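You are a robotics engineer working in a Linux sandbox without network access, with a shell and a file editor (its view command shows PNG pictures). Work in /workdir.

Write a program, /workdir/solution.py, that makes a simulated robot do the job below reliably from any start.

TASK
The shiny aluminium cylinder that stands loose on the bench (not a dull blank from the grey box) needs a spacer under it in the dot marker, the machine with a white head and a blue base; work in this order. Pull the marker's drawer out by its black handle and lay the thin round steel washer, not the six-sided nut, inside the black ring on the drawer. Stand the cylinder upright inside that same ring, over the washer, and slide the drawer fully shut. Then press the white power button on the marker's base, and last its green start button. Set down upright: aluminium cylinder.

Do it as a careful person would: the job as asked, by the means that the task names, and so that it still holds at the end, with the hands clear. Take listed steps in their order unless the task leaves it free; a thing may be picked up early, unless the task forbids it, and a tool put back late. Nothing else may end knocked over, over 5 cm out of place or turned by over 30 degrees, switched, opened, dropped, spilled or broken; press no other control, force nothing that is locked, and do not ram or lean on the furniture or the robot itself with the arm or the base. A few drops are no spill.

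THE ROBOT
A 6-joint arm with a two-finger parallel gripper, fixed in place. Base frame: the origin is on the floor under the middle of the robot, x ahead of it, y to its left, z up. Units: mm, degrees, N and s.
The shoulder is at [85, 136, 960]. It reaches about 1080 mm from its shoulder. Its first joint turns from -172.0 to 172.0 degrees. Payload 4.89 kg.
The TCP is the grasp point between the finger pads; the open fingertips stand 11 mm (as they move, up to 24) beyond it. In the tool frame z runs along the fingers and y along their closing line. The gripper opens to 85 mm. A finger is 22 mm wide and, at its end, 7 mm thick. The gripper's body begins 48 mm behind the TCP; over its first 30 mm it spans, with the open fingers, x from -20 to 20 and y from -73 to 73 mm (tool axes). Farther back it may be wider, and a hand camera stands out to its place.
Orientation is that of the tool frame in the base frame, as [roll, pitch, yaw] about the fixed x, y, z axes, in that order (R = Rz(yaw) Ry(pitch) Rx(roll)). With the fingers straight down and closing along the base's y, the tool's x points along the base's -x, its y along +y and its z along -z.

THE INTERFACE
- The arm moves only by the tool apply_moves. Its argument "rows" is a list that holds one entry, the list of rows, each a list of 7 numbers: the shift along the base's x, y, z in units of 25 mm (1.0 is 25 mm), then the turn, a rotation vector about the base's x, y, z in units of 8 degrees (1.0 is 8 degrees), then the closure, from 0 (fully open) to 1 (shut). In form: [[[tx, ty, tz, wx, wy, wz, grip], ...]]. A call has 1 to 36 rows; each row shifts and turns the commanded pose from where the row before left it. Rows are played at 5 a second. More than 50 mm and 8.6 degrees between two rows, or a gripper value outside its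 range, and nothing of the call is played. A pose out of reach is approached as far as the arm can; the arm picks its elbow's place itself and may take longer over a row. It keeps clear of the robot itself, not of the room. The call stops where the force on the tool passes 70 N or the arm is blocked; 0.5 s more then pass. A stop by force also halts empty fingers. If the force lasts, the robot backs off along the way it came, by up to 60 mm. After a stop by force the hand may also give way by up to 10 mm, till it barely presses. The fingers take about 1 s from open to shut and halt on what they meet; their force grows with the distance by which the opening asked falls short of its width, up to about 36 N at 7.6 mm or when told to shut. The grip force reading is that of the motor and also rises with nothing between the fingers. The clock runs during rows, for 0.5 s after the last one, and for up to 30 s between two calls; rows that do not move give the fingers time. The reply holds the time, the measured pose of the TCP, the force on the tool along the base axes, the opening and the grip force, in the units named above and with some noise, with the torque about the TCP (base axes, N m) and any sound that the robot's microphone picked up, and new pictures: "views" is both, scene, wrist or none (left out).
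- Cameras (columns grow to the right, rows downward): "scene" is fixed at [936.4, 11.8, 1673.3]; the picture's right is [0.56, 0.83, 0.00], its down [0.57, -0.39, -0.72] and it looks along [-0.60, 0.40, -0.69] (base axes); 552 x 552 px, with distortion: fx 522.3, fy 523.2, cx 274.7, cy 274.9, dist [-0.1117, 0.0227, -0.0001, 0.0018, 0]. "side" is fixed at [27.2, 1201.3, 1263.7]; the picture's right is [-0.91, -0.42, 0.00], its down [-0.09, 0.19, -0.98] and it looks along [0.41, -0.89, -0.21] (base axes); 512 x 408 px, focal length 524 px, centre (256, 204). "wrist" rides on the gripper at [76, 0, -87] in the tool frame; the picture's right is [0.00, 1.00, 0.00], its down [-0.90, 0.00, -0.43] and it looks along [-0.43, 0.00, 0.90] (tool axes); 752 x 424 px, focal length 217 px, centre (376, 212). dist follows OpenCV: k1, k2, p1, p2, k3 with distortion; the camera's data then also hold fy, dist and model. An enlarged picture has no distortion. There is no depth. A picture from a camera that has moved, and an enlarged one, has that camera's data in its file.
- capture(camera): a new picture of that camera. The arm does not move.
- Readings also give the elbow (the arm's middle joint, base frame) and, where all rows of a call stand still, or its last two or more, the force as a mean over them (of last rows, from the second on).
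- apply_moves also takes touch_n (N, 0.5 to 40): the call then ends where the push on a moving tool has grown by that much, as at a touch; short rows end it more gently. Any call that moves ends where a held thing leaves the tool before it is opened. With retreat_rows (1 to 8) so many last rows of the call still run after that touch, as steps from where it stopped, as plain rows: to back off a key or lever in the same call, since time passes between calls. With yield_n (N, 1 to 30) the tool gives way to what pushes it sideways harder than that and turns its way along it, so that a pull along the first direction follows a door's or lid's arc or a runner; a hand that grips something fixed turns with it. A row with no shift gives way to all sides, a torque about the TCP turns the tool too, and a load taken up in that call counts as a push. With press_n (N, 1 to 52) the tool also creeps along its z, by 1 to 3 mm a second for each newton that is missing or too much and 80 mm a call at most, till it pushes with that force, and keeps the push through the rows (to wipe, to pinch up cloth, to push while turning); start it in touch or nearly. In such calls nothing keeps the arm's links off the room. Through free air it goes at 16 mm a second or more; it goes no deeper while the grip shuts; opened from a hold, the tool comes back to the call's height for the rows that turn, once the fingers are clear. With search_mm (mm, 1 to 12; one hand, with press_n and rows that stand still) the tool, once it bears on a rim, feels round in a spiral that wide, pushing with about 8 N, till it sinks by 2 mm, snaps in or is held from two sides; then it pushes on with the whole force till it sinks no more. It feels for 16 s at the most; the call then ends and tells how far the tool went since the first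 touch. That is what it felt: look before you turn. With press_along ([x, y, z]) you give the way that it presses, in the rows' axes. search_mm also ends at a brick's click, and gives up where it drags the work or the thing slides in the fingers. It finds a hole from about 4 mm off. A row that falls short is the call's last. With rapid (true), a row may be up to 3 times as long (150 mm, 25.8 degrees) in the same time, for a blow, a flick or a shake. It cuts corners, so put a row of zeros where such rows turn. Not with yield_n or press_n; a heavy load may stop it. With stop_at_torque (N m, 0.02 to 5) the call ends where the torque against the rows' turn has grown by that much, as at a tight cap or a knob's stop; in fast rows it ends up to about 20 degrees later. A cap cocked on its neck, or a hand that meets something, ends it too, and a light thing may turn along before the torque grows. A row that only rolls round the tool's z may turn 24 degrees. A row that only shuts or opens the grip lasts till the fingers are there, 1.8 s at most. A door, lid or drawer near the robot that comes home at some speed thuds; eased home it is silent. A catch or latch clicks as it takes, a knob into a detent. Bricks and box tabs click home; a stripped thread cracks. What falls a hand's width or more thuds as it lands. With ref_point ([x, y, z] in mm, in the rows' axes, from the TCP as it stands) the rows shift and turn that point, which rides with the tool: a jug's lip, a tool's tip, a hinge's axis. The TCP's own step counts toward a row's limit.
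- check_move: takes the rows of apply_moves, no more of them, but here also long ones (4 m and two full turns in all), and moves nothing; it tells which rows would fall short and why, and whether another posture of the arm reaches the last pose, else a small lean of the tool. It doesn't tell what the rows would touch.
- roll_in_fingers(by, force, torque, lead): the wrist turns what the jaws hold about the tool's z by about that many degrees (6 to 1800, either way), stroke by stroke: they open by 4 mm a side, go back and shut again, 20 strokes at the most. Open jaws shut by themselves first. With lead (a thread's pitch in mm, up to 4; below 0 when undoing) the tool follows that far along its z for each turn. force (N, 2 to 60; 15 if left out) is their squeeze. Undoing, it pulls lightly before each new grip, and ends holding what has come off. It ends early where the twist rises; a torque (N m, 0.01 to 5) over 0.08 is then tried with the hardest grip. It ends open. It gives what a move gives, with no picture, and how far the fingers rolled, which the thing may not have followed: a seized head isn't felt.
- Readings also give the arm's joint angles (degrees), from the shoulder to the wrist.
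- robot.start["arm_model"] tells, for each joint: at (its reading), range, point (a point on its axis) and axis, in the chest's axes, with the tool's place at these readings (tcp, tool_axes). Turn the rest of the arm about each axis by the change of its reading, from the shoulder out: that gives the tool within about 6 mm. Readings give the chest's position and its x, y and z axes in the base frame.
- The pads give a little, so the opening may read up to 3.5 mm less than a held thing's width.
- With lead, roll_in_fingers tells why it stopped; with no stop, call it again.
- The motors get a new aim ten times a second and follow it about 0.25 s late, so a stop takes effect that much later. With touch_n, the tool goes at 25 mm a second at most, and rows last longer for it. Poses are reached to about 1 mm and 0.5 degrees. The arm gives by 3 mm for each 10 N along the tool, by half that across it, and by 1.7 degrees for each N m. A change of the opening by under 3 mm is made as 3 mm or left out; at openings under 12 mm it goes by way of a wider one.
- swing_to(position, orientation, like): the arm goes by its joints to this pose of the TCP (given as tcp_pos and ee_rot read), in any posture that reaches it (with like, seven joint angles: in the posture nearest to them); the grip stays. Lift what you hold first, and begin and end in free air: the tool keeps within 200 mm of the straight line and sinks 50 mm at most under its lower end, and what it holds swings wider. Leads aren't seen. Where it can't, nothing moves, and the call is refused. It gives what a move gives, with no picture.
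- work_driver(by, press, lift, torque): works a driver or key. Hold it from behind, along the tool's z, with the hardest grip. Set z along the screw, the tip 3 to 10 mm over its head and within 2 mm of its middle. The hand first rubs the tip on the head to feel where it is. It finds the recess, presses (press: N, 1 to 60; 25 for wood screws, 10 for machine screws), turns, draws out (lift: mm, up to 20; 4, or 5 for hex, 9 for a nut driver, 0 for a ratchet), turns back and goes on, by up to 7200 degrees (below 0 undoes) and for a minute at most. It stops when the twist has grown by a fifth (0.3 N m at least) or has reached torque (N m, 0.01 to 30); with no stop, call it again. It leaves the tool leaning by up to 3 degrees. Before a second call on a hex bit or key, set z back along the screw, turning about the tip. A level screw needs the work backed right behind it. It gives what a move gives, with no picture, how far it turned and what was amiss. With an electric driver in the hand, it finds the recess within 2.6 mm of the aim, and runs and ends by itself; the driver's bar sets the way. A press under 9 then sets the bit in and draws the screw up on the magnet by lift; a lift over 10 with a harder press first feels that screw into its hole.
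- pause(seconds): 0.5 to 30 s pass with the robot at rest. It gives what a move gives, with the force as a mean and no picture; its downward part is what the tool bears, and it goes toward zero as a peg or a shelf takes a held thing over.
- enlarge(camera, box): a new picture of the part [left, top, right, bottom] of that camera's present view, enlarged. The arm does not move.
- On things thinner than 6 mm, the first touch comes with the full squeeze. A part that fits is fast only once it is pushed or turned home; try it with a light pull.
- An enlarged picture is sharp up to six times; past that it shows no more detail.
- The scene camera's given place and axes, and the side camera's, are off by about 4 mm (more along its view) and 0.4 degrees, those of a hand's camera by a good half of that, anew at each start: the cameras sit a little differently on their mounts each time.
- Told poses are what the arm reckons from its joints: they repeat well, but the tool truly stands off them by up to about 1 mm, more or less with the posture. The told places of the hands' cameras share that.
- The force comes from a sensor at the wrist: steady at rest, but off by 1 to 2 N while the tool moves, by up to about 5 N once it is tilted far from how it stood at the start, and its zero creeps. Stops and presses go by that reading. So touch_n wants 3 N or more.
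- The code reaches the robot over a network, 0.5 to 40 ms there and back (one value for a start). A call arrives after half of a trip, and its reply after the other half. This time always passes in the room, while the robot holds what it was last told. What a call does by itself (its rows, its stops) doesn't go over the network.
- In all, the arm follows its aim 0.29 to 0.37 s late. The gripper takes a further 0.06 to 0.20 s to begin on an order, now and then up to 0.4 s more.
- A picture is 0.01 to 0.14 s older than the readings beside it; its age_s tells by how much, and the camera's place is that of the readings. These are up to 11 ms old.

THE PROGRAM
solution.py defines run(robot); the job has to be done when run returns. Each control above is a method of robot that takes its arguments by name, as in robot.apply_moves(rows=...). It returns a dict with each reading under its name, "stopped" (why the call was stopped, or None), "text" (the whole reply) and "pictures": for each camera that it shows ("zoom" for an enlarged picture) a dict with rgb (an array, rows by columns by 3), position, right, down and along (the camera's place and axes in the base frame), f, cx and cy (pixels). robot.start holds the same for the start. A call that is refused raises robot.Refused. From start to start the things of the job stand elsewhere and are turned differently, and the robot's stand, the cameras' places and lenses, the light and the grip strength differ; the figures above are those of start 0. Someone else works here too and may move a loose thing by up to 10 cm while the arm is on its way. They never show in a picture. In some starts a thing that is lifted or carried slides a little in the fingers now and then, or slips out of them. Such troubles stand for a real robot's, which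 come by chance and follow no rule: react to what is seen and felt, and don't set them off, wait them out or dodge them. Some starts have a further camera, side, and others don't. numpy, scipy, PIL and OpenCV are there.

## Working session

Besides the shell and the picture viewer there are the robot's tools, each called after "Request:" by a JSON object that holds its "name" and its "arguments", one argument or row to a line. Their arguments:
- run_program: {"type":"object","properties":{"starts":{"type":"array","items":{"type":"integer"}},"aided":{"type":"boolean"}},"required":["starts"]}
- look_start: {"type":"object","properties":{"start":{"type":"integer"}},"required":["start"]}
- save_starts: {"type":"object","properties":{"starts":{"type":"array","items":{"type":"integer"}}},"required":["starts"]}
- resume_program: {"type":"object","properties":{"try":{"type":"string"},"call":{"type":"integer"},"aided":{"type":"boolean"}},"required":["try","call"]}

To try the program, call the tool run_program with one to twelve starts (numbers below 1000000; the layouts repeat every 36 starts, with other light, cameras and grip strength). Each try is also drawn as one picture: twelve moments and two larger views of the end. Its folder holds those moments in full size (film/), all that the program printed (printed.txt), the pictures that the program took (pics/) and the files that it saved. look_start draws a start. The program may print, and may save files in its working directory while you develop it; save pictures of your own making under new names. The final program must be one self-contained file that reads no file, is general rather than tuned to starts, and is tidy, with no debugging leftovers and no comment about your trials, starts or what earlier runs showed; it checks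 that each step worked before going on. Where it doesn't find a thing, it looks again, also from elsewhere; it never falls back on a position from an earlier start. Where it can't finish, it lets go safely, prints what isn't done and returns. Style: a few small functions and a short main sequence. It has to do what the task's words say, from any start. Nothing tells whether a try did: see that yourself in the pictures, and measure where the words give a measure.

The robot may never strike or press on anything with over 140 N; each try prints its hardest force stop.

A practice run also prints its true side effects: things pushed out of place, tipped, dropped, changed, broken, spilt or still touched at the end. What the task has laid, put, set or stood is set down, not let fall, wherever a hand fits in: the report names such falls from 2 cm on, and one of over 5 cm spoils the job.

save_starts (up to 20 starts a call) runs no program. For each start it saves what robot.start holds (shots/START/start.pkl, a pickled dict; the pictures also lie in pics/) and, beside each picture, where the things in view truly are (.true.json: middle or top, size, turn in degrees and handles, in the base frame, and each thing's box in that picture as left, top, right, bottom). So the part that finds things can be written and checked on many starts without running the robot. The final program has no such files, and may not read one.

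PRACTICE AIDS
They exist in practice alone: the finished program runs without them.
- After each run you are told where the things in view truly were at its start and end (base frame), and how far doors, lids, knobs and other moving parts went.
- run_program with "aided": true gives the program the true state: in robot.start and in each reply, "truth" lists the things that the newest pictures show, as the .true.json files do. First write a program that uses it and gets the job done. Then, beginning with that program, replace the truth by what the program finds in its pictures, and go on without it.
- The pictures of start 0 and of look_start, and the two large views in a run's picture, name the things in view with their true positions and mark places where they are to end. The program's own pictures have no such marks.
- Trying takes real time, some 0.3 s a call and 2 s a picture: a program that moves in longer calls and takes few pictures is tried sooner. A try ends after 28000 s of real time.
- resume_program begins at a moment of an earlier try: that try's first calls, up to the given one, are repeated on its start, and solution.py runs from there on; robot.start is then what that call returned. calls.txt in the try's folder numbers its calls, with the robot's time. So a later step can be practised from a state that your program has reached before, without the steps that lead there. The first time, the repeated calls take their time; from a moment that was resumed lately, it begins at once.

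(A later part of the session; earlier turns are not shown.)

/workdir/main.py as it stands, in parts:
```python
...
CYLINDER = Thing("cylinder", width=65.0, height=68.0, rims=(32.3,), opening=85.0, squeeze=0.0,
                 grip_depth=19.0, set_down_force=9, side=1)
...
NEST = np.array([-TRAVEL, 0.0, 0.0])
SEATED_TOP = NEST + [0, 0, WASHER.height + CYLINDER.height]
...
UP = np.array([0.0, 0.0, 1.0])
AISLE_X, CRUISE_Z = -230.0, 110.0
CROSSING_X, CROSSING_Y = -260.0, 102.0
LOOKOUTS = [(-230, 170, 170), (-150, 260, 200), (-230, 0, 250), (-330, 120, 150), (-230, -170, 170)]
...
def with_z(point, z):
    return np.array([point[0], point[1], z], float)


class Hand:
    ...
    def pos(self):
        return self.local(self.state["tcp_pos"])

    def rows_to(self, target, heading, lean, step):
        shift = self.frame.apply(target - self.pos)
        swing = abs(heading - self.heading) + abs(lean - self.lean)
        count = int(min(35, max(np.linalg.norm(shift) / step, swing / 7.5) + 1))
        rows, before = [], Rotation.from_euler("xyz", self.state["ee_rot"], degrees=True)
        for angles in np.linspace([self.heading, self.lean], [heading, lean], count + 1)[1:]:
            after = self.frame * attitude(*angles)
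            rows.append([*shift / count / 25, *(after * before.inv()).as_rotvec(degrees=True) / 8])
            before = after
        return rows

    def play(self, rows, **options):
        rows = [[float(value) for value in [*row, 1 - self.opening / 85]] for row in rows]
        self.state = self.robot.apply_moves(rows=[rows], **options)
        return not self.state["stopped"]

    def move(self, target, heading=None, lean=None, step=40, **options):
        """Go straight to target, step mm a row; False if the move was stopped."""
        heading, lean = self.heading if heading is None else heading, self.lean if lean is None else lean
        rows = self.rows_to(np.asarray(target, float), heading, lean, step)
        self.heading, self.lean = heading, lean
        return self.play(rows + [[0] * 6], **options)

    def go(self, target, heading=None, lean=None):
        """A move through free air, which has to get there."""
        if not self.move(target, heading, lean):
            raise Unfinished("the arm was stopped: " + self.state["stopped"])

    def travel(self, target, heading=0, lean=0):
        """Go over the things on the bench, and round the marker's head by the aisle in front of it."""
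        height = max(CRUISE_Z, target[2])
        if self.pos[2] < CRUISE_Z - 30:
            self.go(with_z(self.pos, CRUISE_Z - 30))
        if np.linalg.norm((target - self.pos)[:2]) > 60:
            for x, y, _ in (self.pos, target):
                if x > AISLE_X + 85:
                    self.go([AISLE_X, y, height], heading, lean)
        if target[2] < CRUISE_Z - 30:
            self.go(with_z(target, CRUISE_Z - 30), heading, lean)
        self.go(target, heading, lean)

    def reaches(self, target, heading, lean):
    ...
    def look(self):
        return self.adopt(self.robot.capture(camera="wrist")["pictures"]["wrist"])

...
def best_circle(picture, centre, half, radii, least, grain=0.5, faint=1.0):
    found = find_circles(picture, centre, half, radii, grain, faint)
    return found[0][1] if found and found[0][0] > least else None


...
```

```bash
cd /workdir && sed -n 340,720p main.py; cat dev/exp_cyl.py dev/footer.py dev/s.py
```

```text
    return BENCH


def candidates(hand, thing, picture):
    """Tops of what may be the thing, on the bench or on the marker, best first."""
    found = []
    for level, half in ((BENCH, 420), (BASE[3], 200), (0, 200)):
        circles = find_circles(picture, np.array([-150, 0, level + thing.height]), half, thing.rims, 1.0)
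        found += [(score, top) for score, top in circles if score > 0.6 and level_under(hand, top) == level]
    return [top for _, top in sorted(found, key=lambda item: -item[0])]


def confirm(hand, thing, picture, guess):
    """The thing's top in a close view; None if it isn't there, or sits in a box rather than on the wood."""
    top = best_circle(picture, guess, 25, thing.rims, 0.68)
    if top is not None and level_under(hand, top) == BENCH:
        view, points = plan_view(picture, with_z(top, BENCH), thing.width / 2 + 15, 1)
        rays = (points - with_z(top, BENCH))[..., :2]
        before = (np.linalg.norm(rays, axis=-1) > thing.width / 2 + 3) & (rays @ (picture["position"] - top)[:2] > 0)
        if is_wood(view)[before].mean() < 0.3:
            return None
    return top


def sightings(hand, thing):
    """The thing's top and a close picture of it, each time it is seen from one of several lookouts."""
    for x, y, z in 2 * LOOKOUTS:
        hand.opening = 85
        hand.travel(np.array([x, y * thing.side, z]))
        for guess in candidates(hand, thing, hand.look())[:2]:
            for back in (40, 80, 120):
                viewpoint = with_z(guess, max(guess[2] + 75, 90)) - [back, 0, 0]
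                if clearance(hand, viewpoint, 0, 0, 85) > 5 and hand.reaches(viewpoint, 0, 0):
                    hand.travel(viewpoint)
                    picture = hand.look()
                    top = confirm(hand, thing, picture, guess)
                    if top is not None:
                        yield top, picture
                    break


def clearance(hand, tcp, heading, lean, opening, clutter=()):
    """Least gap between the marker or the clutter and balls that cover the hand and the wrist."""
    tool, tip = attitude(heading, lean), tip_reach(opening)
    balls = [(x, side * (opening / 2 + out), z, radius) for side in (-1, 1) for x in (-7, 7)
             for out, z, radius in ((3.5, tip - 4, 4), (6, tip - 20, 7), (14, -20, 14))]
    balls += [(0, -53, -62, 22), (0, 53, -62, 22), (80, 0, -90, 26), (-40, 0, -88, 26), (0, 0, -140, 45)]
    balls = np.array(balls, float)
    centres, radii = tcp + tool.apply(balls[:, :3]), balls[:, 3]
    wrist, outward = tcp + tool.apply([0, 0, -242]), with_z(tcp - hand.local([0, 0, 0]), 0)
    right = turn(-99).apply(outward / np.linalg.norm(outward))
    back = np.cross(tool.apply(UP), right)
    joints = wrist + 100 * back / np.linalg.norm(back) + np.outer([0, 70, 145], right)
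    centres, radii = np.vstack([centres, joints]), np.r_[radii, 45, 45, 45]
    x, y, z = centres.T
    blocks = [(*BASE[:3], POWER.top[2] - 9), RAILS, HEAD, (HANDLE[0] - 5 - hand.drawer, 0, DRAWER_HALF_WIDTH, 0)]
    beyond = [(np.maximum(near - x, x - far), np.abs(y) - half, z - top) for near, far, half, top in blocks]
    beyond.append((np.hypot(x + hand.drawer, y) - RING_RADIUS, z - RING_TOP))
    gaps = [np.linalg.norm(np.maximum(distances, 0), axis=0) - radii for distances in beyond]
    if len(clutter):
        low = z < BENCH + 35
        gaps.append(np.linalg.norm(centres[low, None, :2] - clutter[None, :, :2], axis=-1).min(1) - radii[low])
    return np.concatenate(gaps).min()


def choose_grasp(hand, thing, top, picture):
    """The heading and lean that leave the most room round the hand and are in reach; None if none is."""
    tcp, clutter = top - thing.grip_depth * UP, ()
    leans, turns = ((0,), (0, 12, 25)) if thing is WASHER else ((0, 20), (0,))
    if thing is WASHER and level_under(hand, top) == BENCH:
        view, points = plan_view(picture, top, 48, 1.5)
        clutter = points[~is_wood(view) & (np.linalg.norm(points - top, axis=-1) > thing.width / 2 + 4)]

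    def merit(pose):
        heading, lean = pose
        room = min(clearance(hand, tcp, heading + more, lean, thing.opening, clutter) for more in turns)
        return min(room, 14) - abs(heading) / 60 - lean / 5

    poses = [pose for pose in product(range(-90, 91, 15), leans) if clearance(hand, tcp, *pose, thing.opening) > -3]
    return next((pose for pose in sorted(poses, key=merit, reverse=True) if hand.reaches(top + 45 * UP, *pose)), None)


def pinch_washer(hand, top):
    """Take the washer with the fingertips pressed on its support, turning the jaws until they bite its rim fully."""
    floor = top[2] - WASHER.height + tip_reach(WASHER.opening)
    if abs(hand.feel_down(floor) - floor) > 1.8:
        return
    hand.move(hand.pos - 3.5 * UP)
    hand.set_opening(WASHER.squeeze)
    for _ in range(5):
        if hand.holds(WASHER.width) and hand.state["opening"] > WASHER.width - 0.55:
            hand.set_opening(WASHER.width + 6)
            hand.move(hand.pos, hand.heading + 5)
            hand.set_opening(WASHER.squeeze)


def grasp(hand, thing, top, picture):
    """Grip the thing after a last look from just above it; False if it has moved or wasn't caught."""
    pose = choose_grasp(hand, thing, top, picture)
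    if pose is None:
        return False
    hand.opening = thing.opening
    hand.go(with_z(hand.pos, max(top[2] + 60, 60)), *pose)
    hand.go(with_z(top, max(top[2] + 35, 50)))
    top = best_circle(hand.look(), top, 4, thing.rims, 0.3 if thing is WASHER else 0.55, faint=0.5)
    if top is None:
        return False
    hand.go(with_z(top, hand.pos[2]))
    if thing is WASHER:
        pinch_washer(hand, top)
    elif hand.move(top - thing.grip_depth * UP, step=5, touch_n=7):
        hand.set_opening(thing.squeeze)
    if not hand.holds(thing.width):
        let_go(hand, thing.opening)
    return hand.holds(thing.width)


def let_go(hand, opening):
    hand.set_opening(opening)
    hand.move(with_z(hand.pos, max(hand.pos[2] + 20, min(hand.pos[2] + 60, CRUISE_Z))))


def route_to_crossing(hand):
    """Waypoints from a grasp on the bench, low round the base to a place beside the open drawer."""
    x, y, z = hand.pos + 22 * UP
    wide = np.copysign(max(abs(y), CROSSING_Y), y)
    return [(x, y, z), (x, wide, z), (min(x, BASE[0] - 45), wide, z), (CROSSING_X, np.copysign(CROSSING_Y, y), z)]


def route_to_ring(hand):
    """Waypoints from a grasp: up beside the drawer, over its edge and along it to the ring."""
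    level = level_under(hand, hand.pos)
    high = hand.pos[2] - level + RING_TOP + 10
    if level > BENCH:
        return [with_z(hand.pos, high), with_z(NEST, high)]
    low = route_to_crossing(hand)
    return [*low, with_z(low[-1], high), (CROSSING_X, 0, high), with_z(NEST, high)]


def has_slid(hand, thing):
    """Whether the held thing has slid down the pads. The washer's rim is too narrow to slide and stay held."""
    if thing is WASHER:
        return False
    picture, taken = hand.look(), hand.pos + thing.grip_depth * UP
    fits = [fit for rise in range(-32, 14) for fit in find_circles(picture, taken + rise * UP, 10, [FACE_RADIUS], 0.6)]
    return max(fits, key=lambda fit: fit[0], default=(0, taken))[1][2] < taken[2] - 4


def carry(hand, thing, route):
    """Set the held thing down at the route's end or, if it slides in the fingers on the way, where it then is."""
    for place in route:
        if np.linalg.norm(place - hand.pos) > 2 and (
                has_slid(hand, thing) or not hand.move(place) or not hand.holds(thing.width)):
            break
    else:
        hand.move(route[-1])
    if hand.holds(thing.width):
        hand.feel_down(level_under(hand, hand.pos) + thing.height - thing.grip_depth + 1, thing.set_down_force)
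    let_go(hand, thing.opening)


def fetch(hand, thing, seen, route=route_to_ring):
    """Pick the thing up at one of the places where it is seen and carry it off; False if it wasn't got."""
    taken = any(grasp(hand, thing, top, picture) for top, picture in seen)
    if taken:
        carry(hand, thing, route(hand))
    return taken


# ---------------------------------------------------------------- the steps of the job

def look_at_handle(hand):
    hand.opening = 30
    for inward, y in ((0, 0), (0, -25), (55, 0), (110, 0), (TRAVEL, 0), (0, 25)):
        expected = max(hand.drawer - inward, 0)
        hand.travel(HANDLE + [-expected, y, 75], 90)
        travel = drawer_travel(hand.look(), expected)
        if travel is not None:
            return travel
    raise Unfinished("the drawer's handle was not found")


def slide_drawer(hand, goal):
    """Ease the drawer by its handle to its stop at goal, unless it is seen to be there."""
    for tolerance in (1.3, 2, 2, 2):
        travel = look_at_handle(hand)
        if abs(travel - goal) < tolerance:
            hand.drawer = goal
            return
        grip, stop = HANDLE + [-travel, 0, 12], HANDLE + [-goal, 0, 12]
        way = np.array([np.sign(TRAVEL / 2 - goal), 0, 0])
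        hand.go(grip + 35 * UP)
        if hand.move(grip, step=5, touch_n=7):
            hand.set_opening(0)
        if hand.holds(10.5):
            hand.move(stop - min(8, abs(travel - goal)) * way, step=5, touch_n=30)
            hand.move(stop + 5 * way, step=1.5, touch_n=10)
        hand.drawer = HANDLE[0] - hand.pos[0]
        let_go(hand, 30)
    raise Unfinished("the drawer does not slide to its stop")


def washer_on_drawer(hand):
    """The washer's top and an enlarged view of it if it lies on the drawer, where its outline is faint."""
    hand.opening = 85
    hand.travel(NEST + 95 * UP)
    picture = hand.look()
    for middle, half in ((NEST, 25), (NEST - [105, 0, 0], 55)):
        view = hand.zoom(picture, middle, half + 40)
        top = best_circle(view, middle + WASHER.height * UP, half, WASHER.rims, 0.38, grain=0.3, faint=0.5)
        if top is not None:
            return top, view
    return None, picture


def centre_washer(hand, top):
    """Draw the washer to the middle of the ring under the shut fingertips."""
    offset, hand.opening = with_z(top - NEST, 0), 0
    hand.go(NEST + 0.8 * offset + 50 * UP)
    hand.feel_down(WASHER.height + tip_reach(0))
    hand.move(hand.pos - offset, step=4, press_n=3)
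    hand.go(hand.pos + 40 * UP)


def uncover_washer(hand):
    """Shut the drawer in case the washer lies under it or close beside it, and move the washer aside."""
    slide_drawer(hand, 0)
    if not fetch(hand, WASHER, sightings(hand, WASHER), route_to_crossing):
        raise Unfinished("the washer could not be found and picked up")


def lay_washer(hand):
    for _ in range(16):
        top, picture = washer_on_drawer(hand)
        if top is None:
            if not fetch(hand, WASHER, sightings(hand, WASHER)):
                uncover_washer(hand)
        elif np.linalg.norm(top - NEST) > RING_RADIUS:
            fetch(hand, WASHER, [(top, picture)])
        elif np.linalg.norm(top - NEST) > 6:
            centre_washer(hand, top)
        else:
            return
        slide_drawer(hand, TRAVEL)
    raise Unfinished("the washer does not lie in the middle of the ring")


def cylinder_on_drawer(hand):
    """The cylinder's top and a picture of it if it is on the drawer; only a rough place if it leans in the ring."""
    hand.opening = 85
    hand.travel(NEST + [-25, 0, 150])
    picture = hand.look()
    places = [(np.array([CROSSING_X - 5, 0, CYLINDER.height]), 35), (SEATED_TOP, 5)]
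    covered = best_circle(picture, NEST + RING_TOP * UP, 3, [RING_RADIUS], 0.75) is None
    if covered:
        places.append((NEST + [-25, 0, RING_TOP + CYLINDER.height], 20))
    for middle, half in places:
        top = best_circle(picture, middle, half, CYLINDER.rims, 0.6, faint=0.5)
        if top is not None:
            return top, picture
    return (SEATED_TOP + 6 * UP if covered else None), picture


def lift_off_ring(hand, top):
    """Move the cylinder from the ring's wall to the flat of the drawer, where it comes to stand straight."""
    hand.go(with_z(top, 120))
    if hand.move(with_z(top, 58), step=5, touch_n=7):
        hand.set_opening(CYLINDER.squeeze)
    if hand.holds(CYLINDER.width) and hand.move(with_z(hand.pos, 85)) and hand.move([CROSSING_X - 10, 0, 85]):
        hand.feel_down(46, CYLINDER.set_down_force)
    let_go(hand, CYLINDER.opening)


def stand_cylinder(hand):
    for _ in range(16):
        top, picture = cylinder_on_drawer(hand)
        if top is None:
            if not fetch(hand, CYLINDER, sightings(hand, CYLINDER)):
                raise Unfinished("the cylinder could not be found and picked up")
        elif top[0] < CROSSING_X + 5:
            fetch(hand, CYLINDER, [(top, picture)])
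        elif np.linalg.norm(top - SEATED_TOP) > 4.5:
            lift_off_ring(hand, top)
        else:
            return
        slide_drawer(hand, TRAVEL)
    raise Unfinished("the cylinder does not stand in the ring")


def press(hand, button):
    """Push the button to the end of its stroke with the shut fingers; True if it clicked."""
    hand.opening, contact = 0, button.top + tip_reach(0) * UP
    hand.travel(contact + 25 * UP)
    hand.move(contact + 3 * UP, step=5, touch_n=7)
    rows = hand.rows_to(contact - 7 * UP, 0, 0, 1.2)
    hand.play(rows + [[0, 0, 0.4, 0, 0, 0]] * 3, touch_n=8, retreat_rows=3)
    return "click" in (hand.state.get("heard") or "")


def switch_on(hand):
    for _ in range(3):
        press(hand, POWER)
        hand.opening = 85
        hand.travel(POWER.top + [0, 0, 90])
        if lamp_is_lit(hand.look()):
            return
    raise Unfinished("the marker's lamp does not light")


def start_marking(hand):
    if not any(press(hand, START) for _ in range(3)):
        raise Unfinished("the start button does not click")


def withdraw(hand):
    """Open the fingers and lift the hand clear."""
    hand.set_opening(min(hand.state["opening"] + 20, 85))
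    hand.move(with_z(hand.pos, max(hand.pos[2], CRUISE_Z + 40)))


STEPS = [
    ("find the marker", find_marker),
    ("measure its place", calibrate),
    ("pull the drawer out", lambda hand: slide_drawer(hand, TRAVEL)),
    ("lay the washer in the ring", lay_washer),
    ("stand the cylinder on it", stand_cylinder),
    ("shut the drawer", lambda hand: slide_drawer(hand, 0)),
    ("press the power button", switch_on),
    ("press the start button", start_marking),
]


def run(robot):
    hand = Hand(robot)
    for index, (_, step) in enumerate(STEPS):
        try:
            step(hand)
        except (Unfinished, robot.Refused) as reason:
            print(f"Stopped because {reason}. Not done:", "; ".join(name for name, _ in STEPS[index:]))
            break
    else:
        print("Done.")
    withdraw(hand)

# experiment: let the cylinder go on the way the first time
_carry = carry
_n_off = [0]
def carry(hand, thing, route):
    if _n_off[0] < 3 and thing is CYLINDER:
        _n_off[0] += 1
        route = [np.array(p, float) for p in route]
        key = int(abs(hand.robot.start["tcp_pos"][0] * 10 + hand.pos[0] * 100)) + _n_off[0]
        rng = np.random.default_rng(key)
        high = route[-1][2]
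        route[-1] = np.array([rng.uniform(*RANGE), 0, high])
        for p in route:
            if not hand.move(p, step=30): break
        print("dropping at", hand.pos.round(1))
        let_go(hand, 85)
        return
    _carry(hand, thing, route)
RANGE = (-225, -172)


# ---- development logger
import sys as _sys, time as _time, traceback as _tb, pickle as _pk
_LOG = open("log.txt", "w")
np.set_printoptions(precision=1, suppress=True, linewidth=250)
def _w(*a): print(*a, file=_LOG, flush=True)
Hand.note = lambda self, *a: _w("   NOTE", *a)
_H = []
_init = Hand.__init__
def _i(self, robot): _init(self, robot); _H.append(self)
Hand.__init__ = _i
class _Proxy:
    def __init__(s, r): s.r = r; s.start = r.start; s.Refused = r.Refused; s.n = 0; s.seen = {}
    def __getattr__(s, name):
        def call(**k):
            s.n += 1
            f = _sys._getframe(1); st = []
            while f and f.f_code.co_name != "run":
                st.append(f.f_code.co_name); f = f.f_back
            who = ">".join(x for x in st[::-1] if x not in ("play", "move", "go", "_run", "<genexpr>", "<lambda>"))
            rep = getattr(s.r, name)(**k); h = _H[0]
            if name in ("apply_moves", "pause"):
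                _w(s.n, who, "t%.0f" % rep["t"], h.local(rep["tcp_pos"]), "h%.0f l%.0f" % (h.heading, h.lean), "F", rep["force"], "op", rep["opening"], rep.get("heard", ""), (rep["stopped"] or "").replace("the force on the tool changed by as much as was asked; the commanded pose now lies on the row's line, as far along as the tool got", "touch")[:160])
            elif name == "check_move": _w(s.n, who, "check", rep["text"][:40])
            else:
                _w(s.n, who, name)
                _pk.dump(dict({x: y for x, y in h.adopt(list(rep["pictures"].values())[0]).items() if x != "rgb"}, who=who, tcp=h.pos, heading=h.heading, lean=h.lean,
                              truth={t["name"]: dict(t, local=h.local(t.get("centre", t.get("top")))) for t in rep.get("truth") or []}), open("%03d.pkl" % s.n, "wb"))
            for t in rep.get("truth") or []:
                if t["name"] in ("washer", "turned aluminium part", "marker drawer", "nut"):
                    key = (tuple(t["centre"]), t.get("tilt"))
                    if s.seen.get(t["name"]) != key:
                        s.seen[t["name"]] = key; c = h.local(t["centre"])
                        _w("      TRUE", t["name"], c, "tilt", t.get("tilt"), t.get("now", ""), "rel", c - (h.local(rep["tcp_pos"]) if "tcp_pos" in rep else h.pos))
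            return rep
        return call
_SC = [0]
_fc = find_circles
def find_circles(*a, **k):
    r = _fc(*a, **k); _SC[0] = r[0][0] if r else 0; return r
def _wrap(name):
    f = globals()[name]
    def g(*a, **k):
        r = f(*a, **k); _w("   =", name, r[0] if name in ("locate", "inspect_ring") else r[:3] if name == "candidates" else r, ("score %.2f" % _SC[0]) if name == "best_circle" else ""); return r
    g.__code__ = g.__code__.replace(co_name="go")
    globals()[name] = g
for _n in ("marker_in", "drawer_travel", "candidates", "confirm", "choose_grasp", "best_circle", "lamp_is_lit", "has_slid", "press"):
    if _n in globals(): _wrap(_n)
_run = run
_run.__code__ = _run.__code__.replace(co_name="_run")
def run(robot):
    t = _time.process_time()
    try: _run(_Proxy(robot))
    except Exception: _w(_tb.format_exc()); print("CRASH", _tb.format_exc()[-300:])
    _w("cpu", _time.process_time() - t, "mount", _H[0].mount_error)
"""summary of runs: python dev/s.py runs/007*"""
import sys, re
for d in sys.argv[1:]:
    L = open(d + "/log.txt").read().splitlines()
    calls = [l for l in L if re.match(r"\d+ ", l)]
    print("==", d, len(calls), "calls", open(d + "/printed.txt").read().strip()[:200], L[-1][:60])
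    last = {}; held = None; cur = ""
    for l in L:
        if re.match(r"\d+ ", l):
            cur = l
            if "stopped" in l and "touch" not in l or "thud" in l: print("   ", l[:200])
        m = re.match(r"\s+TRUE (washer|turned aluminium part|nut) \[(.*?)\] tilt (\S+) .*rel \[(.*?)\]", l)
        if m:
            n = m[1]; p = [float(v) for v in m[2].split()]; rel = [float(v) for v in m[4].split()]
            carrying = "carry" in cur and not re.search("grasp|sightings|let_go", cur)
            if n in last:
                dp = max(abs(a - b) for a, b in zip(p, last[n][0])); dr = max(abs(a - b) for a, b in zip(rel, last[n][1]))
                if carrying and last[n][2] and dr > 2.5 or not carrying and dp > 4.5 and not ("set_opening" in cur and abs(rel[0]) + abs(rel[1]) < 4) and "slide_drawer" not in cur and int(cur.split()[0]) > 13 or m[3] not in ("0", "1", "2", "None", "180", "179"):
                    print("   ", cur.split(" h")[0][:90], "|", n[:6], p, "tilt", m[3], "rel", rel)
            last[n] = (p, rel, carrying)
    n = lambda k: sum(k in l for l in calls)
    print("    pinches", n("pinch_washer>set_opening"), "lookouts", n("sightings>look"), "releases", n("carry>let_go>set_op"), "drags", n("centre_washer>feel"), "slid", sum("= has_slid True" in l for l in L), end="")
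    print("    end:", {n[:6]: v[0] for n, v in last.items() if n != "nut"})
```

```bash
cd /workdir && cp main.py dev/main_v5.py && python - <<'EOF'
s = open("main.py").read()
def rep(a, b):
    global s
    assert s.count(a) == 1, (s.count(a), a)
    s = s.replace(a, b)

rep("AISLE_X, CRUISE_Z = -230.0, 110.0\n", "OVER_BENCH, OVER_DRAWER = 80.0, 125.0  # heights at which the fingertips clear what stands there\nAISLE_X = -230.0\n")
rep('''        shift = self.frame.apply(target - self.pos)
        swing = abs(heading - self.heading) + abs(lean - self.lean)
        count = int(min(35, max(np.linalg.norm(shift) / step, swing / 7.5) + 1))
        rows, before = [], Rotation.from_euler("xyz", self.state["ee_rot"], degrees=True)
        for angles in np.linspace([self.heading, self.lean], [heading, lean], count + 1)[1:]:
''', '''        shift = self.frame.apply(target - self.pos)
        rows, before = [], Rotation.from_euler("xyz", self.state["ee_rot"], degrees=True)
        x_axis, y_axis, _ = (self.frame.inv() * before).as_matrix().T
        now = np.degrees([np.arctan2(-y_axis[0], y_axis[1]), -np.arcsin(x_axis[2])])
        count = int(min(35, max(np.linalg.norm(shift) / step, np.abs([heading, lean] - now).sum() / 7.5) + 1))
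        for angles in np.linspace(now, [heading, lean], count + 1)[1:]:
''')
rep('''        """Go over the things on the bench, and round the marker's head by the aisle in front of it."""
        height = max(CRUISE_Z, target[2])
        if self.pos[2] < CRUISE_Z - 30:
            self.go(with_z(self.pos, CRUISE_Z - 30))
        if np.linalg.norm((target - self.pos)[:2]) > 60:
            for x, y, _ in (self.pos, target):
                if x > AISLE_X + 85:
                    self.go([AISLE_X, y, height], heading, lean)
        if target[2] < CRUISE_Z - 30:
            self.go(with_z(target, CRUISE_Z - 30), heading, lean)
        self.go(target, heading, lean)
''', '''        """Go over the loose things, and round the marker's head by the aisle in front of it."""
        start, end = (with_z(place, max(place[2], OVER_DRAWER if abs(place[1]) < 100 else OVER_BENCH))
                      for place in (self.pos, target))
        if start[2] > self.pos[2] + 2:
            self.go(start)
        if np.linalg.norm((end - start)[:2]) > 60:
            for x, y, _ in (start, end):
                if x > AISLE_X + 85:
                    self.go([AISLE_X, y, max(OVER_DRAWER, end[2])], heading, lean)
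        if end[2] > target[2]:
            self.go(end, heading, lean)
        self.go(target, heading, lean)
''')
rep("min(hand.pos[2] + 60, CRUISE_Z))))", "min(hand.pos[2] + 60, OVER_BENCH))))")
rep('''    hand.move(with_z(hand.pos, max(hand.pos[2] + 20, min(hand.pos[2] + 60, OVER_BENCH))))
''', '''    hand.move(hand.pos + 60 * UP)
''')
rep('''    return (SEATED_TOP + 6 * UP if covered else None), picture
''', '''    if not covered:
        return None, picture
    hand.travel(NEST + [-170, 0, 150])
    top = best_circle(hand.look(), NEST + [-55, 0, 76], 30, CYLINDER.rims, 0.45, faint=0.5)
    return (SEATED_TOP + 6 * UP if top is None else top), picture
''')
rep('''    hand.move(with_z(hand.pos, max(hand.pos[2], CRUISE_Z + 40)))
''', '''    hand.play([[0, 0, max(OVER_DRAWER + 25 - hand.pos[2], 0) / 250, 0, 0, 0]] * 10)
''')
rep("    hand.go(with_z(top, 120))\n", "    hand.travel(with_z(top, OVER_DRAWER))\n")
open("main.py", "w").write(s)
EOF
grep -n CRUISE main.py; cat main.py dev/exp_cyl.py dev/footer.py > solution.py
```

```text
(no output)
```

Request:
{"name": "run_program", "arguments": {
  "starts": [4,5,8],
  "aided": true
}}

```text
start 4: the program ran to its end; ended at 384 s after 258 calls; force stops 0; side effects: none; picture: runs/023_start4/film.png
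truly, at the start (base frame, mm): marker drawer middle [601.0, 558.0, 939.0], slid to 0.0 (shut 0.0, open 160.0); washer middle [578.0, 259.0, 901.0], turned 122.0 degrees; marker nest top [637.0, 594.0, 944.0], turned 45.0 degrees; turned aluminium part middle [286.0, 526.0, 934.0], turned 45.0 degrees; marker power button middle [470.0, 583.0, 935.0], slid to -0.0 (shut 0.0, open 4.0); marker start button middle [626.0, 428.0, 935.0], slid to -0.0 (shut 0.0, open 4.0)
truly, at the end (base frame, mm): marker drawer middle [601.0, 558.0, 939.0], slid to 0.0 (shut 0.0, open 160.0); washer middle [636.0, 591.0, 945.0], turned 121.0 degrees; marker nest top [637.0, 594.0, 944.0], turned 45.0 degrees; turned aluminium part middle [637.0, 593.0, 981.0], turned 57.0 degrees; marker power button middle [470.0, 583.0, 935.0], slid to -0.0 (shut 0.0, open 4.0); marker start button middle [626.0, 428.0, 935.0], slid to -0.0 (shut 0.0, open 4.0); marking stylus middle [637.0, 594.0, 1052.0], slid to -0.0 (shut 0.0, open 24.0); nut middle [653.0, 300.0, 904.0], turned 45.0 degrees; bench scale middle [792.0, 212.0, 909.0], turned -45.0 degrees; raw aluminium blank middle [961.0, 430.0, 938.0], turned 169.0 degrees; bench scale tare button middle [770.0, 112.0, 919.0], slid to -0.0 (shut 0.0, open 2.0); raw aluminium blank middle [1028.0, 363.0, 938.0], turned 107.0 degrees
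truly, parts that move: marker drawer slides from 0 (shut) to 160 (open) mm: 0 at the start, 0 to 160 on the way, 0 at the end; marker power button slides from 0 (shut) to 4 (open) mm: -0 at the start, -0 to -0 on the way, -0 at the end; marker start button slides from 0 (shut) to 4 (open) mm: -0 at the start, -0 to -0 on the way, -0 at the end; marking stylus slides from 0 (shut) to 24 (open) mm: -0 at the start, -0 to 15.5 on the way, -0 at the end; bench scale tare button slides from 0 (shut) to 2 (open) mm: -0 at the start, -0 to -0 on the way, -0 at the end; left side bench drawer slides from 0 (shut) to 425 (open) mm: 0 at the start, 0 to 0 on the way, 0 at the end
dropping at [-220.9    0.8   72.9]
dropping at [-212.5    0.7   73.4]
dropping at [-185.5   -0.3   72.5]
Done.

start 5: the program ran to its end; ended at 530 s after 356 calls; force stops 0; side effects: none; picture: runs/023_start5/film.png
truly, at the start (base frame, mm): marker drawer middle [530.0, 629.0, 939.0], slid to 0.0 (shut 0.0, open 160.0); washer middle [575.0, 365.0, 901.0], turned 169.0 degrees; marker nest top [566.0, 665.0, 944.0], turned 45.0 degrees; turned aluminium part middle [260.0, 624.0, 934.0], turned -140.0 degrees; marker power button middle [400.0, 654.0, 935.0], slid to -0.0 (shut 0.0, open 4.0); marker start button middle [555.0, 498.0, 935.0], slid to -0.0 (shut 0.0, open 4.0); bench scale tare button middle [699.0, 183.0, 919.0], slid to -0.0 (shut 0.0, open 2.0)
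truly, at the end (base frame, mm): marker drawer middle [530.0, 629.0, 939.0], slid to 0.0 (shut 0.0, open 160.0); washer middle [549.0, 647.0, 945.0], turned 177.0 degrees; marker nest top [566.0, 665.0, 944.0], turned 45.0 degrees; turned aluminium part middle [567.0, 667.0, 980.0], turned -136.0 degrees; marker power button middle [400.0, 654.0, 935.0], slid to -0.0 (shut 0.0, open 4.0); marker start button middle [555.0, 498.0, 935.0], slid to -0.0 (shut 0.0, open 4.0); nut middle [701.0, 488.0, 904.0], turned 45.0 degrees; bench scale middle [721.0, 283.0, 909.0], turned -45.0 degrees; left side bench drawer middle [617.0, 411.0, 777.0], slid to 0.0 (shut 0.0, open 425.0); raw aluminium blank middle [890.0, 501.0, 938.0], turned 169.0 degrees; bench scale tare button middle [699.0, 183.0, 919.0], slid to -0.0 (shut 0.0, open 2.0); raw aluminium blank middle [955.0, 566.0, 938.0], turned -160.0 degrees; raw aluminium blank middle [958.0, 434.0, 938.0], turned 107.0 degrees
truly, parts that move: marker drawer slides from 0 (shut) to 160 (open) mm: 0 at the start, 0 to 160 on the way, 0 at the end; marker power button slides from 0 (shut) to 4 (open) mm: -0 at the start, -0 to -0 on the way, -0 at the end; marker start button slides from 0 (shut) to 4 (open) mm: -0 at the start, -0 to -0 on the way, -0 at the end; bench scale tare button slides from 0 (shut) to 2 (open) mm: -0 at the start, -0 to -0 on the way, -0 at the end; left side bench drawer slides from 0 (shut) to 425 (open) mm: 0 at the start, 0 to 0 on the way, 0 at the end; marking stylus slides from 0 (shut) to 24 (open) mm: -0 at the start, -0 to 16.3 on the way, -0 at the end
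dropping at [-181.8    0.7   72.6]
dropping at [-198.     0.2   73.8]
dropping at [-174.3    0.5   73.5]
Done.

start 8: the program ran to its end; ended at 516 s after 310 calls; force stops 0; side effects: none; picture: runs/023_start8/film.png
truly, at the start (base frame, mm): marker drawer middle [636.0, 664.0, 939.0], slid to 0.0 (shut 0.0, open 160.0); washer middle [508.0, 394.0, 901.0], turned -7.0 degrees; marker nest top [672.0, 700.0, 944.0], turned 45.0 degrees; turned aluminium part middle [364.0, 568.0, 934.0], turned 130.0 degrees; marker power button middle [506.0, 689.0, 935.0], slid to -0.0 (shut 0.0, open 4.0); marker start button middle [661.0, 534.0, 935.0], slid to -0.0 (shut 0.0, open 4.0)
truly, at the end (base frame, mm): marker drawer middle [524.0, 552.0, 939.0], slid to 159.3 (shut 0.0, open 160.0); washer middle [558.0, 588.0, 945.0], turned -8.0 degrees; marker nest top [559.0, 587.0, 944.0], turned 45.0 degrees; turned aluminium part middle [513.0, 549.0, 988.0], turned 129.0 degrees; marker power button middle [506.0, 689.0, 935.0], slid to -0.0 (shut 0.0, open 4.0); marker start button middle [661.0, 534.0, 935.0], slid to -0.0 (shut 0.0, open 4.0); nut middle [718.0, 435.0, 904.0], turned 45.0 degrees; marking stylus middle [672.0, 700.0, 1052.0], slid to -0.0 (shut 0.0, open 24.0)
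truly, parts that move: marker drawer slides from 0 (shut) to 160 (open) mm: 0 at the start, 0 to 160 on the way, 159.3 at the end; marker power button slides from 0 (shut) to 4 (open) mm: -0 at the start, -0 to -0 on the way, -0 at the end; marker start button slides from 0 (shut) to 4 (open) mm: -0 at the start, -0 to -0 on the way, -0 at the end; marking stylus slides from 0 (shut) to 24 (open) mm: -0 at the start, -0 to -0 on the way, -0 at the end; bench scale tare button slides from 0 (shut) to 2 (open) mm: -0 at the start, -0 to -0 on the way, -0 at the end; left side bench drawer slides from 0 (shut) to 425 (open) mm: 0 at the start, 0 to 0 on the way, 0 at the end
dropping at [-206.     0.6   73.4]
Stopped because the cylinder does not stand in the ring. Not done: stand the cylinder on it; shut the drawer; press the power button; press the start button
```

```bash
cd /workdir && python dev/s.py runs/023*; echo; grep -n "stand_cyl\|TRUE\|best_circle" runs/023_start8/log.txt | awk -F: '$1>150' | cut -c1-210 | head -90
```

```text
== runs/023_start4 258 calls dropping at [-220.9    0.8   72.9]
dropping at [-212.5    0.7   73.4]
dropping at [-185.5   -0.3   72.5]
Done. cpu 2.8760267500000003 mount [-1.9  0.4 -6.5 -0.1  0.  -0.1]
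    92 stand_cylinder>fetch>carry t124 [-260.8  102.3   73.1] | turned [-260.3, 101.7, 54.1] tilt 0 rel [0.5, -0.6, -19.0]
    95 stand_cylinder>fetch>carry>let_go>set_opening t129 [-220.9    0.8   72.9] | turned [-227.0, 3.4, 41.1] tilt 16 rel [-6.2, 2.6, -31.7]
    102 stand_cylinder>slide_drawer>set_opening t140 [-355.3   -0.4    7.5] | turned [-227.8, 2.7, 41.1] tilt 16 rel [127.6, 3.1, 33.6]
    104 stand_cylinder>slide_drawer t143 [-358.4   -0.4    7.5] | turned [-230.6, 2.7, 41.1] tilt 16 rel [127.8, 3.1, 33.6]
    117 stand_cylinder>lift_off_ring t162 [-236.5    2.6   85.2] | turned [-230.6, 2.7, 67.1] tilt 16 rel [5.9, 0.1, -18.1]
    118 stand_cylinder>lift_off_ring t163 [-270.3    0.2   84.4] | turned [-263.8, 0.6, 66.1] tilt 17 rel [6.5, 0.4, -18.2]
    119 stand_cylinder>lift_off_ring>feel_down t166 [-268.7    0.2   57.4] | turned [-263.1, -0.1, 40.1] tilt 5 rel [5.6, -0.4, -17.2]
    120 stand_cylinder>lift_off_ring>let_go>set_opening t167 [-268.6    0.2   57.9] | turned [-261.0, 0.6, 33.1] tilt 0 rel [7.6, 0.4, -24.8]
    138 stand_cylinder>fetch>carry>let_go>set_opening t192 [-212.4    0.6   73.9] | turned [-224.2, -5.1, 41.1] tilt 18 rel [-11.8, -5.7, -32.8]
    145 stand_cylinder>slide_drawer>set_opening t204 [-357.8   -0.1    7.6] | turned [-225.6, -5.1, 41.1] tilt 18 rel [132.2, -5.0, 33.5]
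    159 stand_cylinder>lift_off_ring>set_opening t227 [-233.9   -8.    57.8] | turned [-226.3, -7.2, 41.1] tilt 18 rel [7.6, 0.8, -16.6]
    160 stand_cylinder>lift_off_ring t228 [-234.3   -8.2   84.7] | turned [-227.0, -7.9, 67.1] tilt 18 rel [7.2, 0.3, -17.6]
    161 stand_cylinder>lift_off_ring t229 [-269.8   -0.7   85.4] | turned [-261.7, -0.1, 68.1] tilt 18 rel [8.1, 0.6, -17.2]
    162 stand_cylinder>lift_off_ring>feel_down t231 [-269.     0.3   57.9] | turned [-261.7, -0.1, 41.1] tilt 5 rel [7.4, -0.4, -16.7]
    163 stand_cylinder>lift_off_ring>let_go>set_opening t233 [-269.     0.4   57.9] | turned [-258.2, 2.0, 33.1] tilt 0 rel [10.9, 1.6, -24.8]
    192 stand_cylinder>lift_off_ring t277 [-185.3   -1.5   85.1] | turned [-185.3, -1.5, 75.1] tilt 0 rel [-0.1, -0.1, -10.0]
    193 stand_cylinder>lift_off_ring t278 [-270.5    0.    85.1] | turned [-270.2, -0.1, 75.1] tilt 0 rel [0.3, -0.1, -9.9]
    194 stand_cylinder>lift_off_ring>feel_down t280 [-270.     0.1   52.4] | turned [-270.2, -0.1, 42.1] tilt 0 rel [-0.2, -0.2, -10.2]
    195 stand_cylinder>lift_off_ring>feel_down t283 [-270.3   -0.6   43.5] | turned [-270.2, -0.1, 33.1] tilt 0 rel [0.1, 0.4, -10.4]
    215 stand_cylinder>fetch>carry>carry t308 [-159.5    0.5   72.8] | turned [-159.2, 0.6, 54.1] tilt 0 rel [0.4, 0.1, -18.6]
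    pinches 1 lookouts 4 releases 5 drags 0 slid 0    end: {'washer': [-2.2, -0.8, 0.1], 'turned': [-0.1, -0.1, 36.1]}
== runs/023_start5 356 calls dropping at [-181.8    0.7   72.6]
dropping at [-198.     0.2   73.8]
dropping at [-174.3    0.5   73.5]
Done. cpu 4.822219572000001 mount [-2.   1.  -0.4  0.1  0.  -0. ]
    115 stand_cylinder>lift_off_ring t165 [-181.3    0.3   84.7] | turned [-181.1, 0.6, 75.3] tilt 0 rel [0.1, 0.3, -9.4]
    116 stand_cylinder>lift_off_ring t166 [-270.9   -0.    84.8] | turned [-270.9, -0.3, 75.3] tilt 0 rel [-0.1, -0.2, -9.5]
    117 stand_cylinder>lift_off_ring>feel_down t169 [-269.9   -0.4   52.1] | turned [-269.5, -0.3, 42.3] tilt 0 rel [0.4, 0.1, -9.9]
    118 stand_cylinder>lift_off_ring>feel_down t171 [-270.6   -0.7   44. ] | turned [-270.2, -1.0, 34.3] tilt 0 rel [0.4, -0.3, -9.7]
    137 stand_cylinder>fetch>carry>let_go>set_opening t197 [-198.     0.2   73.8] | turned [-195.3, 2.0, 48.3] tilt 0 rel [2.8, 1.8, -25.5]
    148 stand_cylinder>lift_off_ring t216 [-194.4    0.6   84. ] | turned [-195.3, 0.6, 73.3] tilt 1 rel [-0.8, -0.0, -10.8]
    149 stand_cylinder>lift_off_ring t217 [-270.4    0.4   85.3] | turned [-270.2, 0.4, 74.3] tilt 0 rel [0.1, 0.0, -11.1]
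    150 stand_cylinder>lift_off_ring>feel_down t219 [-269.6    0.7   51.9] | turned [-270.2, 0.4, 41.3] tilt 1 rel [-0.6, -0.3, -10.6]
    151 stand_cylinder>lift_off_ring>feel_down t222 [-269.9    0.4   45.1] | turned [-270.2, 0.4, 34.3] tilt 0 rel [-0.3, -0.0, -10.9]
    170 stand_cylinder>fetch>carry>let_go>set_opening t249 [-174.4    0.4   73.5] | washer [-183.9, -0.8, 1.3] tilt 0 rel [-9.5, -1.2, -72.3]
    170 stand_cylinder>fetch>carry>let_go>set_opening t249 [-174.4    0.4   73.5] | turned [-159.2, -0.1, 44.3] tilt 23 rel [15.2, -0.5, -29.3]
    183 stand_cylinder>lift_off_ring t270 [-159.6   -0.1   84. ] | turned [-159.2, -0.1, 69.3] tilt 23 rel [0.4, 0.0, -14.7]
    184 stand_cylinder>lift_off_ring t272 [-270.1   -0.2   85.2] | turned [-269.5, -0.3, 70.3] tilt 23 rel [0.6, -0.1, -14.9]
    185 stand_cylinder>lift_off_ring>feel_down t274 [-270.1   -0.    58.8] | turned [-269.5, -0.3, 44.3] tilt 22 rel [0.6, -0.2, -14.5]
    186 stand_cylinder>lift_off_ring>let_go>set_opening t276 [-270.1   -0.    58.8] | turned [-274.5, 0.4, 34.3] tilt 0 rel [-4.3, 0.5, -24.5]
    209 stand_cylinder>fetch>carry>carry>let_go>set_opening t306 [-159.3   -0.5   51.4] | turned [-156.4, -0.1, 36.3] tilt 3 rel [3.0, 0.4, -15.1]
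    220 stand_cylinder>lift_off_ring>set_opening t326 [-155.4   -1.1   57.6] | turned [-156.4, -1.5, 36.3] tilt 3 rel [-1.0, -0.4, -21.4]
    221 stand_cylinder>lift_off_ring t327 [-155.1   -0.6   85. ] | turned [-156.4, -0.1, 63.3] tilt 4 rel [-1.3, 0.6, -21.8]
    222 stand_cylinder>lift_off_ring t328 [-270.3   -0.6   85. ] | turned [-270.9, -0.3, 63.3] tilt 3 rel [-0.6, 0.4, -21.8]
    223 stand_cylinder>lift_off_ring>feel_down t330 [-269.6   -0.5   56.5] | turned [-270.2, -1.0, 34.3] tilt 0 rel [-0.6, -0.5, -22.2]
    267 stand_cylinder>fetch>carry>carry>let_go>set_opening t389 [-159.3   -0.2   52. ] | turned [-156.4, -0.1, 36.3] tilt 3 rel [3.0, 0.1, -15.7]
    278 stand_cylinder>lift_off_ring>set_opening t409 [-154.7   -0.6   58.4] | turned [-155.7, -0.8, 36.3] tilt 3 rel [-0.9, -0.2, -22.1]
    279 stand_cylinder>lift_off_ring t410 [-154.5   -0.5   84.2] | turned [-155.7, -0.8, 62.3] tilt 3 rel [-1.1, -0.3, -21.9]
    280 stand_cylinder>lift_off_ring t411 [-270.7   -0.2   85.3] | turned [-272.3, -0.3, 62.3] tilt 3 rel [-1.6, -0.1, -23.0]
    281 stand_cylinder>lift_off_ring>feel_down t414 [-269.9   -0.5   56.9] | turned [-270.9, -0.3, 34.3] tilt 0 rel [-1.1, 0.2, -22.6]
    317 stand_cylinder>fetch>carry>carry>let_go>set_opening t462 [-160.1    0.6   50.9] | turned [-157.1, 0.6, 36.3] tilt 3 rel [3.0, 0.1, -14.6]
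    331 slide_drawer>set_opening t483 [-358.5    0.     8.9] | turned [-157.8, 1.3, 36.3] tilt 3 rel [200.7, 1.3, 27.4]
    332 slide_drawer t490 [-210.3    0.2    8.8] | turned [-10.0, 0.9, 36.3] tilt 3 rel [200.3, 0.7, 27.5]
    333 slide_drawer t493 [-198.4    0.2    8.6] | turned [2.7, 0.9, 36.3] tilt 3 rel [201.2, 0.7, 27.6]
    pinches 9 lookouts 4 releases 7 drags 0 slid 0    end: {'washer': [-24.1, -0.5, 1.3], 'turned': [2.7, 0.9, 36.3]}
== runs/023_start8 310 calls dropping at [-206.     0.6   73.4]
Stopped because the cylinder does not stand in the ring. Not done: stand the cylinder on it; shut the drawer; press the power button; press the start button cpu 3.432618614 mount [ 0.3 -0.9 -3.9 -0.   0.3 -0. ]
    94 stand_cylinder>fetch>carry>let_go>set_opening t135 [-206.     0.6   73.4] | turned [-218.6, 6.1, 43.8] tilt 24 rel [-12.6, 5.5, -29.6]
    pinches 3 lookouts 4 releases 2 drags 0 slid 0    end: {'washer': [-159.2, 1.9, 0.8], 'turned': [-218.6, 6.1, 43.8]}

151:95 stand_cylinder>fetch>carry>let_go t136 [-206.1   -0.1  133.4] h0 l0 F [-0.1, -0.1, 0.2] op 85.1  
152:96 stand_cylinder>slide_drawer>look_at_handle>travel t139 [-360.     0.9  125. ] h90 l0 F [-0.2, 0.6, -0.7] op 30.3  
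153:97 stand_cylinder>slide_drawer>look_at_handle>travel t140 [-359.7    0.1   71.1] h90 l0 F [-0.2, 0.1, -0.1] op 30.3  
154:98 stand_cylinder>slide_drawer>look_at_handle>look capture
156:99 stand_cylinder>cylinder_on_drawer>travel t142 [-359.5   -0.7  125.1] h90 l0 F [-0.2, -0.2, 0.0] op 85.1  
157:100 stand_cylinder>cylinder_on_drawer>travel t145 [-184.8    0.2  149.3] h0 l0 F [0.0, -0.8, 0.3] op 85.1  
158:101 stand_cylinder>cylinder_on_drawer>look capture
159:   = best_circle None score 0.65
160:   = best_circle None score 0.22
161:   = best_circle None score 0.00
162:   = best_circle None score 0.54
163:102 stand_cylinder>cylinder_on_drawer>travel t147 [-330.5   -0.4  150.4] h0 l0 F [0.3, 0.1, -0.2] op 85.1  
164:103 stand_cylinder>cylinder_on_drawer>look capture
165:   = best_circle None score 0.42
166:104 stand_cylinder>lift_off_ring>travel t149 [-160.2    0.1  124.9] h0 l0 F [-0.1, -0.3, -0.5] op 85.1  
167:105 stand_cylinder>lift_off_ring t153 [-159.6    0.1   58.2] h0 l0 F [-0.2, -0.2, -0.1] op 85.1  
168:106 stand_cylinder>lift_off_ring>set_opening t155 [-159.6    0.1   58.2] h0 l0 F [-0.2, -0.4, -0.2] op 0.0  
169:107 stand_cylinder>lift_off_ring>let_go>set_opening t158 [-159.6    0.1   58.2] h0 l0 F [-0.3, -0.4, 0.0] op 85.1  
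170:108 stand_cylinder>lift_off_ring>let_go t159 [-159.9   -0.   117.6] h0 l0 F [-0.3, 0.3, -0.5] op 85.1  
171:109 stand_cylinder>slide_drawer>look_at_handle>travel t160 [-159.5   -0.1  124.9] h0 l0 F [-0.1, 0.3, 0.1] op 30.0  
172:110 stand_cylinder>slide_drawer>look_at_handle>travel t163 [-359.7   -0.2  125.3] h90 l0 F [0.0, -0.1, -0.4] op 30.0  
173:111 stand_cylinder>slide_drawer>look_at_handle>travel t165 [-360.    -0.2   70.9] h90 l0 F [-0.2, 0.5, 0.1] op 30.0  
174:112 stand_cylinder>slide_drawer>look_at_handle>look capture
176:113 stand_cylinder>cylinder_on_drawer>travel t166 [-360.3   -0.3  125. ] h90 l0 F [0.0, -0.4, -0.1] op 85.1  
177:114 stand_cylinder>cylinder_on_drawer>travel t170 [-185.4    0.2  149.1] h0 l0 F [-0.3, -0.5, 0.2] op 85.1  
178:115 stand_cylinder>cylinder_on_drawer>look capture
179:   = best_circle None score 0.64
180:   = best_circle None score 0.20
181:   = best_circle None score 0.00
182:   = best_circle None score 0.53
183:116 stand_cylinder>cylinder_on_drawer>travel t171 [-330.4    0.1  149.8] h0 l0 F [0.4, -0.1, -0.1] op 85.1  
184:117 stand_cylinder>cylinder_on_drawer>look capture
185:   = best_circle None score 0.44
186:118 stand_cylinder>lift_off_ring>travel t173 [-159.5    0.1  125.3] h0 l0 F [-0.7, -0.2, -0.1] op 85.1  
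187:119 stand_cylinder>lift_off_ring t177 [-159.5    0.1   58. ] h0 l0 F [0.2, -0.4, 0.2] op 85.1  
188:120 stand_cylinder>lift_off_ring>set_opening t179 [-159.5    0.1   58. ] h0 l0 F [0.5, 0.0, 0.3] op 0.0  
189:121 stand_cylinder>lift_off_ring>let_go>set_opening t182 [-159.5    0.1   58. ] h0 l0 F [0.3, -0.2, 0.6] op 85.1  
190:122 stand_cylinder>lift_off_ring>let_go t183 [-159.4    0.3  117.9] h0 l0 F [-0.1, -0.2, -0.3] op 85.1  
191:123 stand_cylinder>slide_drawer>look_at_handle>travel t184 [-159.     0.1  125.1] h0 l0 F [-0.8, -0.5, -0.8] op 30.0  
192:124 stand_cylinder>slide_drawer>look_at_handle>travel t188 [-360.3   -0.6  125.3] h90 l0 F [-0.1, 0.1, -0.1] op 30.0  
193:125 stand_cylinder>slide_drawer>look_at_handle>travel t189 [-359.4   -0.6   70.9] h90 l0 F [0.9, 0.0, 0.6] op 30.0  
194:126 stand_cylinder>slide_drawer>look_at_handle>look capture
196:127 stand_cylinder>cylinder_on_drawer>travel t191 [-359.1    0.2  124.8] h90 l0 F [-0.4, 0.1, -0.8] op 85.1  
197:128 stand_cylinder>cylinder_on_drawer>travel t194 [-185.4   -0.2  150.6] h0 l0 F [-0.3, 0.3, -0.6] op 85.1  
198:129 stand_cylinder>cylinder_on_drawer>look capture
199:   = best_circle None score 0.64
200:   = best_circle None score 0.22
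201:   = best_circle None score 0.00
202:   = best_circle None score 0.54
203:130 stand_cylinder>cylinder_on_drawer>travel t196 [-329.7   -0.7  149.3] h0 l0 F [-0.2, 0.2, -0.1] op 85.1  
204:131 stand_cylinder>cylinder_on_drawer>look capture
205:   = best_circle None score 0.41
206:132 stand_cylinder>lift_off_ring>travel t198 [-159.9    0.8  124.9] h0 l0 F [-0.5, -0.3, -0.8] op 85.1  
207:133 stand_cylinder>lift_off_ring t202 [-159.5    1.3   57.3] h0 l0 F [-0.3, -0.1, 0.2] op 85.1  
208:134 stand_cylinder>lift_off_ring>set_opening t205 [-159.5    0.8   57.3] h0 l0 F [-0.3, 0.2, 0.2] op 0.0  
209:135 stand_cylinder>lift_off_ring>let_go>set_opening t207 [-159.5    0.8   57.3] h0 l0 F [-0.2, 0.1, 0.1] op 85.1  
210:136 stand_cylinder>lift_off_ring>let_go t208 [-160.4    0.2  117.8] h0 l0 F [-0.3, -0.3, -0.7] op 85.1  
211:137 stand_cylinder>slide_drawer>look_at_handle>travel t210 [-160.5    0.7  125.3] h0 l0 F [0.4, -0.2, -0.2] op 30.0  
212:138 stand_cylinder>slide_drawer>look_at_handle>travel t213 [-358.2    0.4  125.1] h90 l0 F [0.3, 0.4, 0.1] op 30.0  
213:139 stand_cylinder>slide_drawer>look_at_handle>travel t214 [-359.8   -0.5   70.5] h90 l0 F [-0.4, -0.4, -0.4] op 30.0  
214:140 stand_cylinder>slide_drawer>look_at_handle>look capture
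216:141 stand_cylinder>cylinder_on_drawer>travel t216 [-360.1   -0.6  125.3] h90 l0 F [-0.7, 0.3, -0.7] op 84.7  
217:142 stand_cylinder>cylinder_on_drawer>travel t219 [-184.9    0.5  149.8] h0 l0 F [-0.2, -0.2, -0.5] op 84.7  
218:143 stand_cylinder>cylinder_on_drawer>look capture
219:   = best_circle None score 0.65
220:   = best_circle None score 0.22
221:   = best_circle None score 0.00
222:   = best_circle None score 0.53
223:144 stand_cylinder>cylinder_on_drawer>travel t221 [-330.     0.1  149.9] h0 l0 F [-0.4, 0.2, -0.6] op 84.7  
224:145 stand_cylinder>cylinder_on_drawer>look capture
225:   = best_circle None score 0.43
226:146 stand_cylinder>lift_off_ring>travel t223 [-159.9   -0.9  125. ] h0 l0 F [-0.5, -0.4, -0.2] op 84.7  
227:147 stand_cylinder>lift_off_ring t227 [-159.9   -0.9   58.6] h0 l0 F [0.2, 0.3, -0.6] op 84.7  
228:148 stand_cylinder>lift_off_ring>set_opening t229 [-159.9   -0.9   58.1] h0 l0 F [0.7, -0.1, -0.2] op 0.0  
229:149 stand_cylinder>lift_off_ring>let_go>set_opening t232 [-159.9   -0.9   58.1] h0 l0 F [0.4, -0.1, -0.1] op 85.1  
230:150 stand_cylinder>lift_off_ring>let_go t233 [-160.7   -0.9  117.9] h0 l0 F [0.3, 0.1, -0.9] op 85.1  
231:151 stand_cylinder>slide_drawer>look_at_handle>travel t235 [-160.4   -0.9  125.3] h0 l0 F [-0.1, -0.2, -0.4] op 29.6  
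232:152 stand_cylinder>slide_drawer>look_at_handle>travel t238 [-359.1    0.5  125. ] h90 l0 F [-0.3, 0.3, -0.1] op 29.6  
233:153 stand_cylinder>slide_drawer>look_at_handle>travel t240 [-359.7   -0.6   70.9] h90 l0 F [-0.2, 0.3, -0.2] op 29.6  
234:154 stand_cylinder>slide_drawer>look_at_handle>look capture
236:155 stand_cylinder>cylinder_on_drawer>travel t241 [-359.7   -0.6  125. ] h90 l0 F [-0.4, 0.4, -0.2] op 85.1  
237:156 stand_cylinder>cylinder_on_drawer>travel t244 [-184.7   -0.3  150.4] h0 l0 F [-0.2, -0.2, 0.1] op 85.1  
238:157 stand_cylinder>cylinder_on_drawer>look capture
239:   = best_circle None score 0.65
240:   = best_circle None score 0.24
241:   = best_circle None score 0.00
242:   = best_circle None score 0.55
243:158 stand_cylinder>cylinder_on_drawer>travel t246 [-330.5    0.8  149.6] h0 l0 F [0.4, 0.0, -0.6] op 85.1  
244:159 stand_cylinder>cylinder_on_drawer>look capture
245:   = best_circle None score 0.44
```

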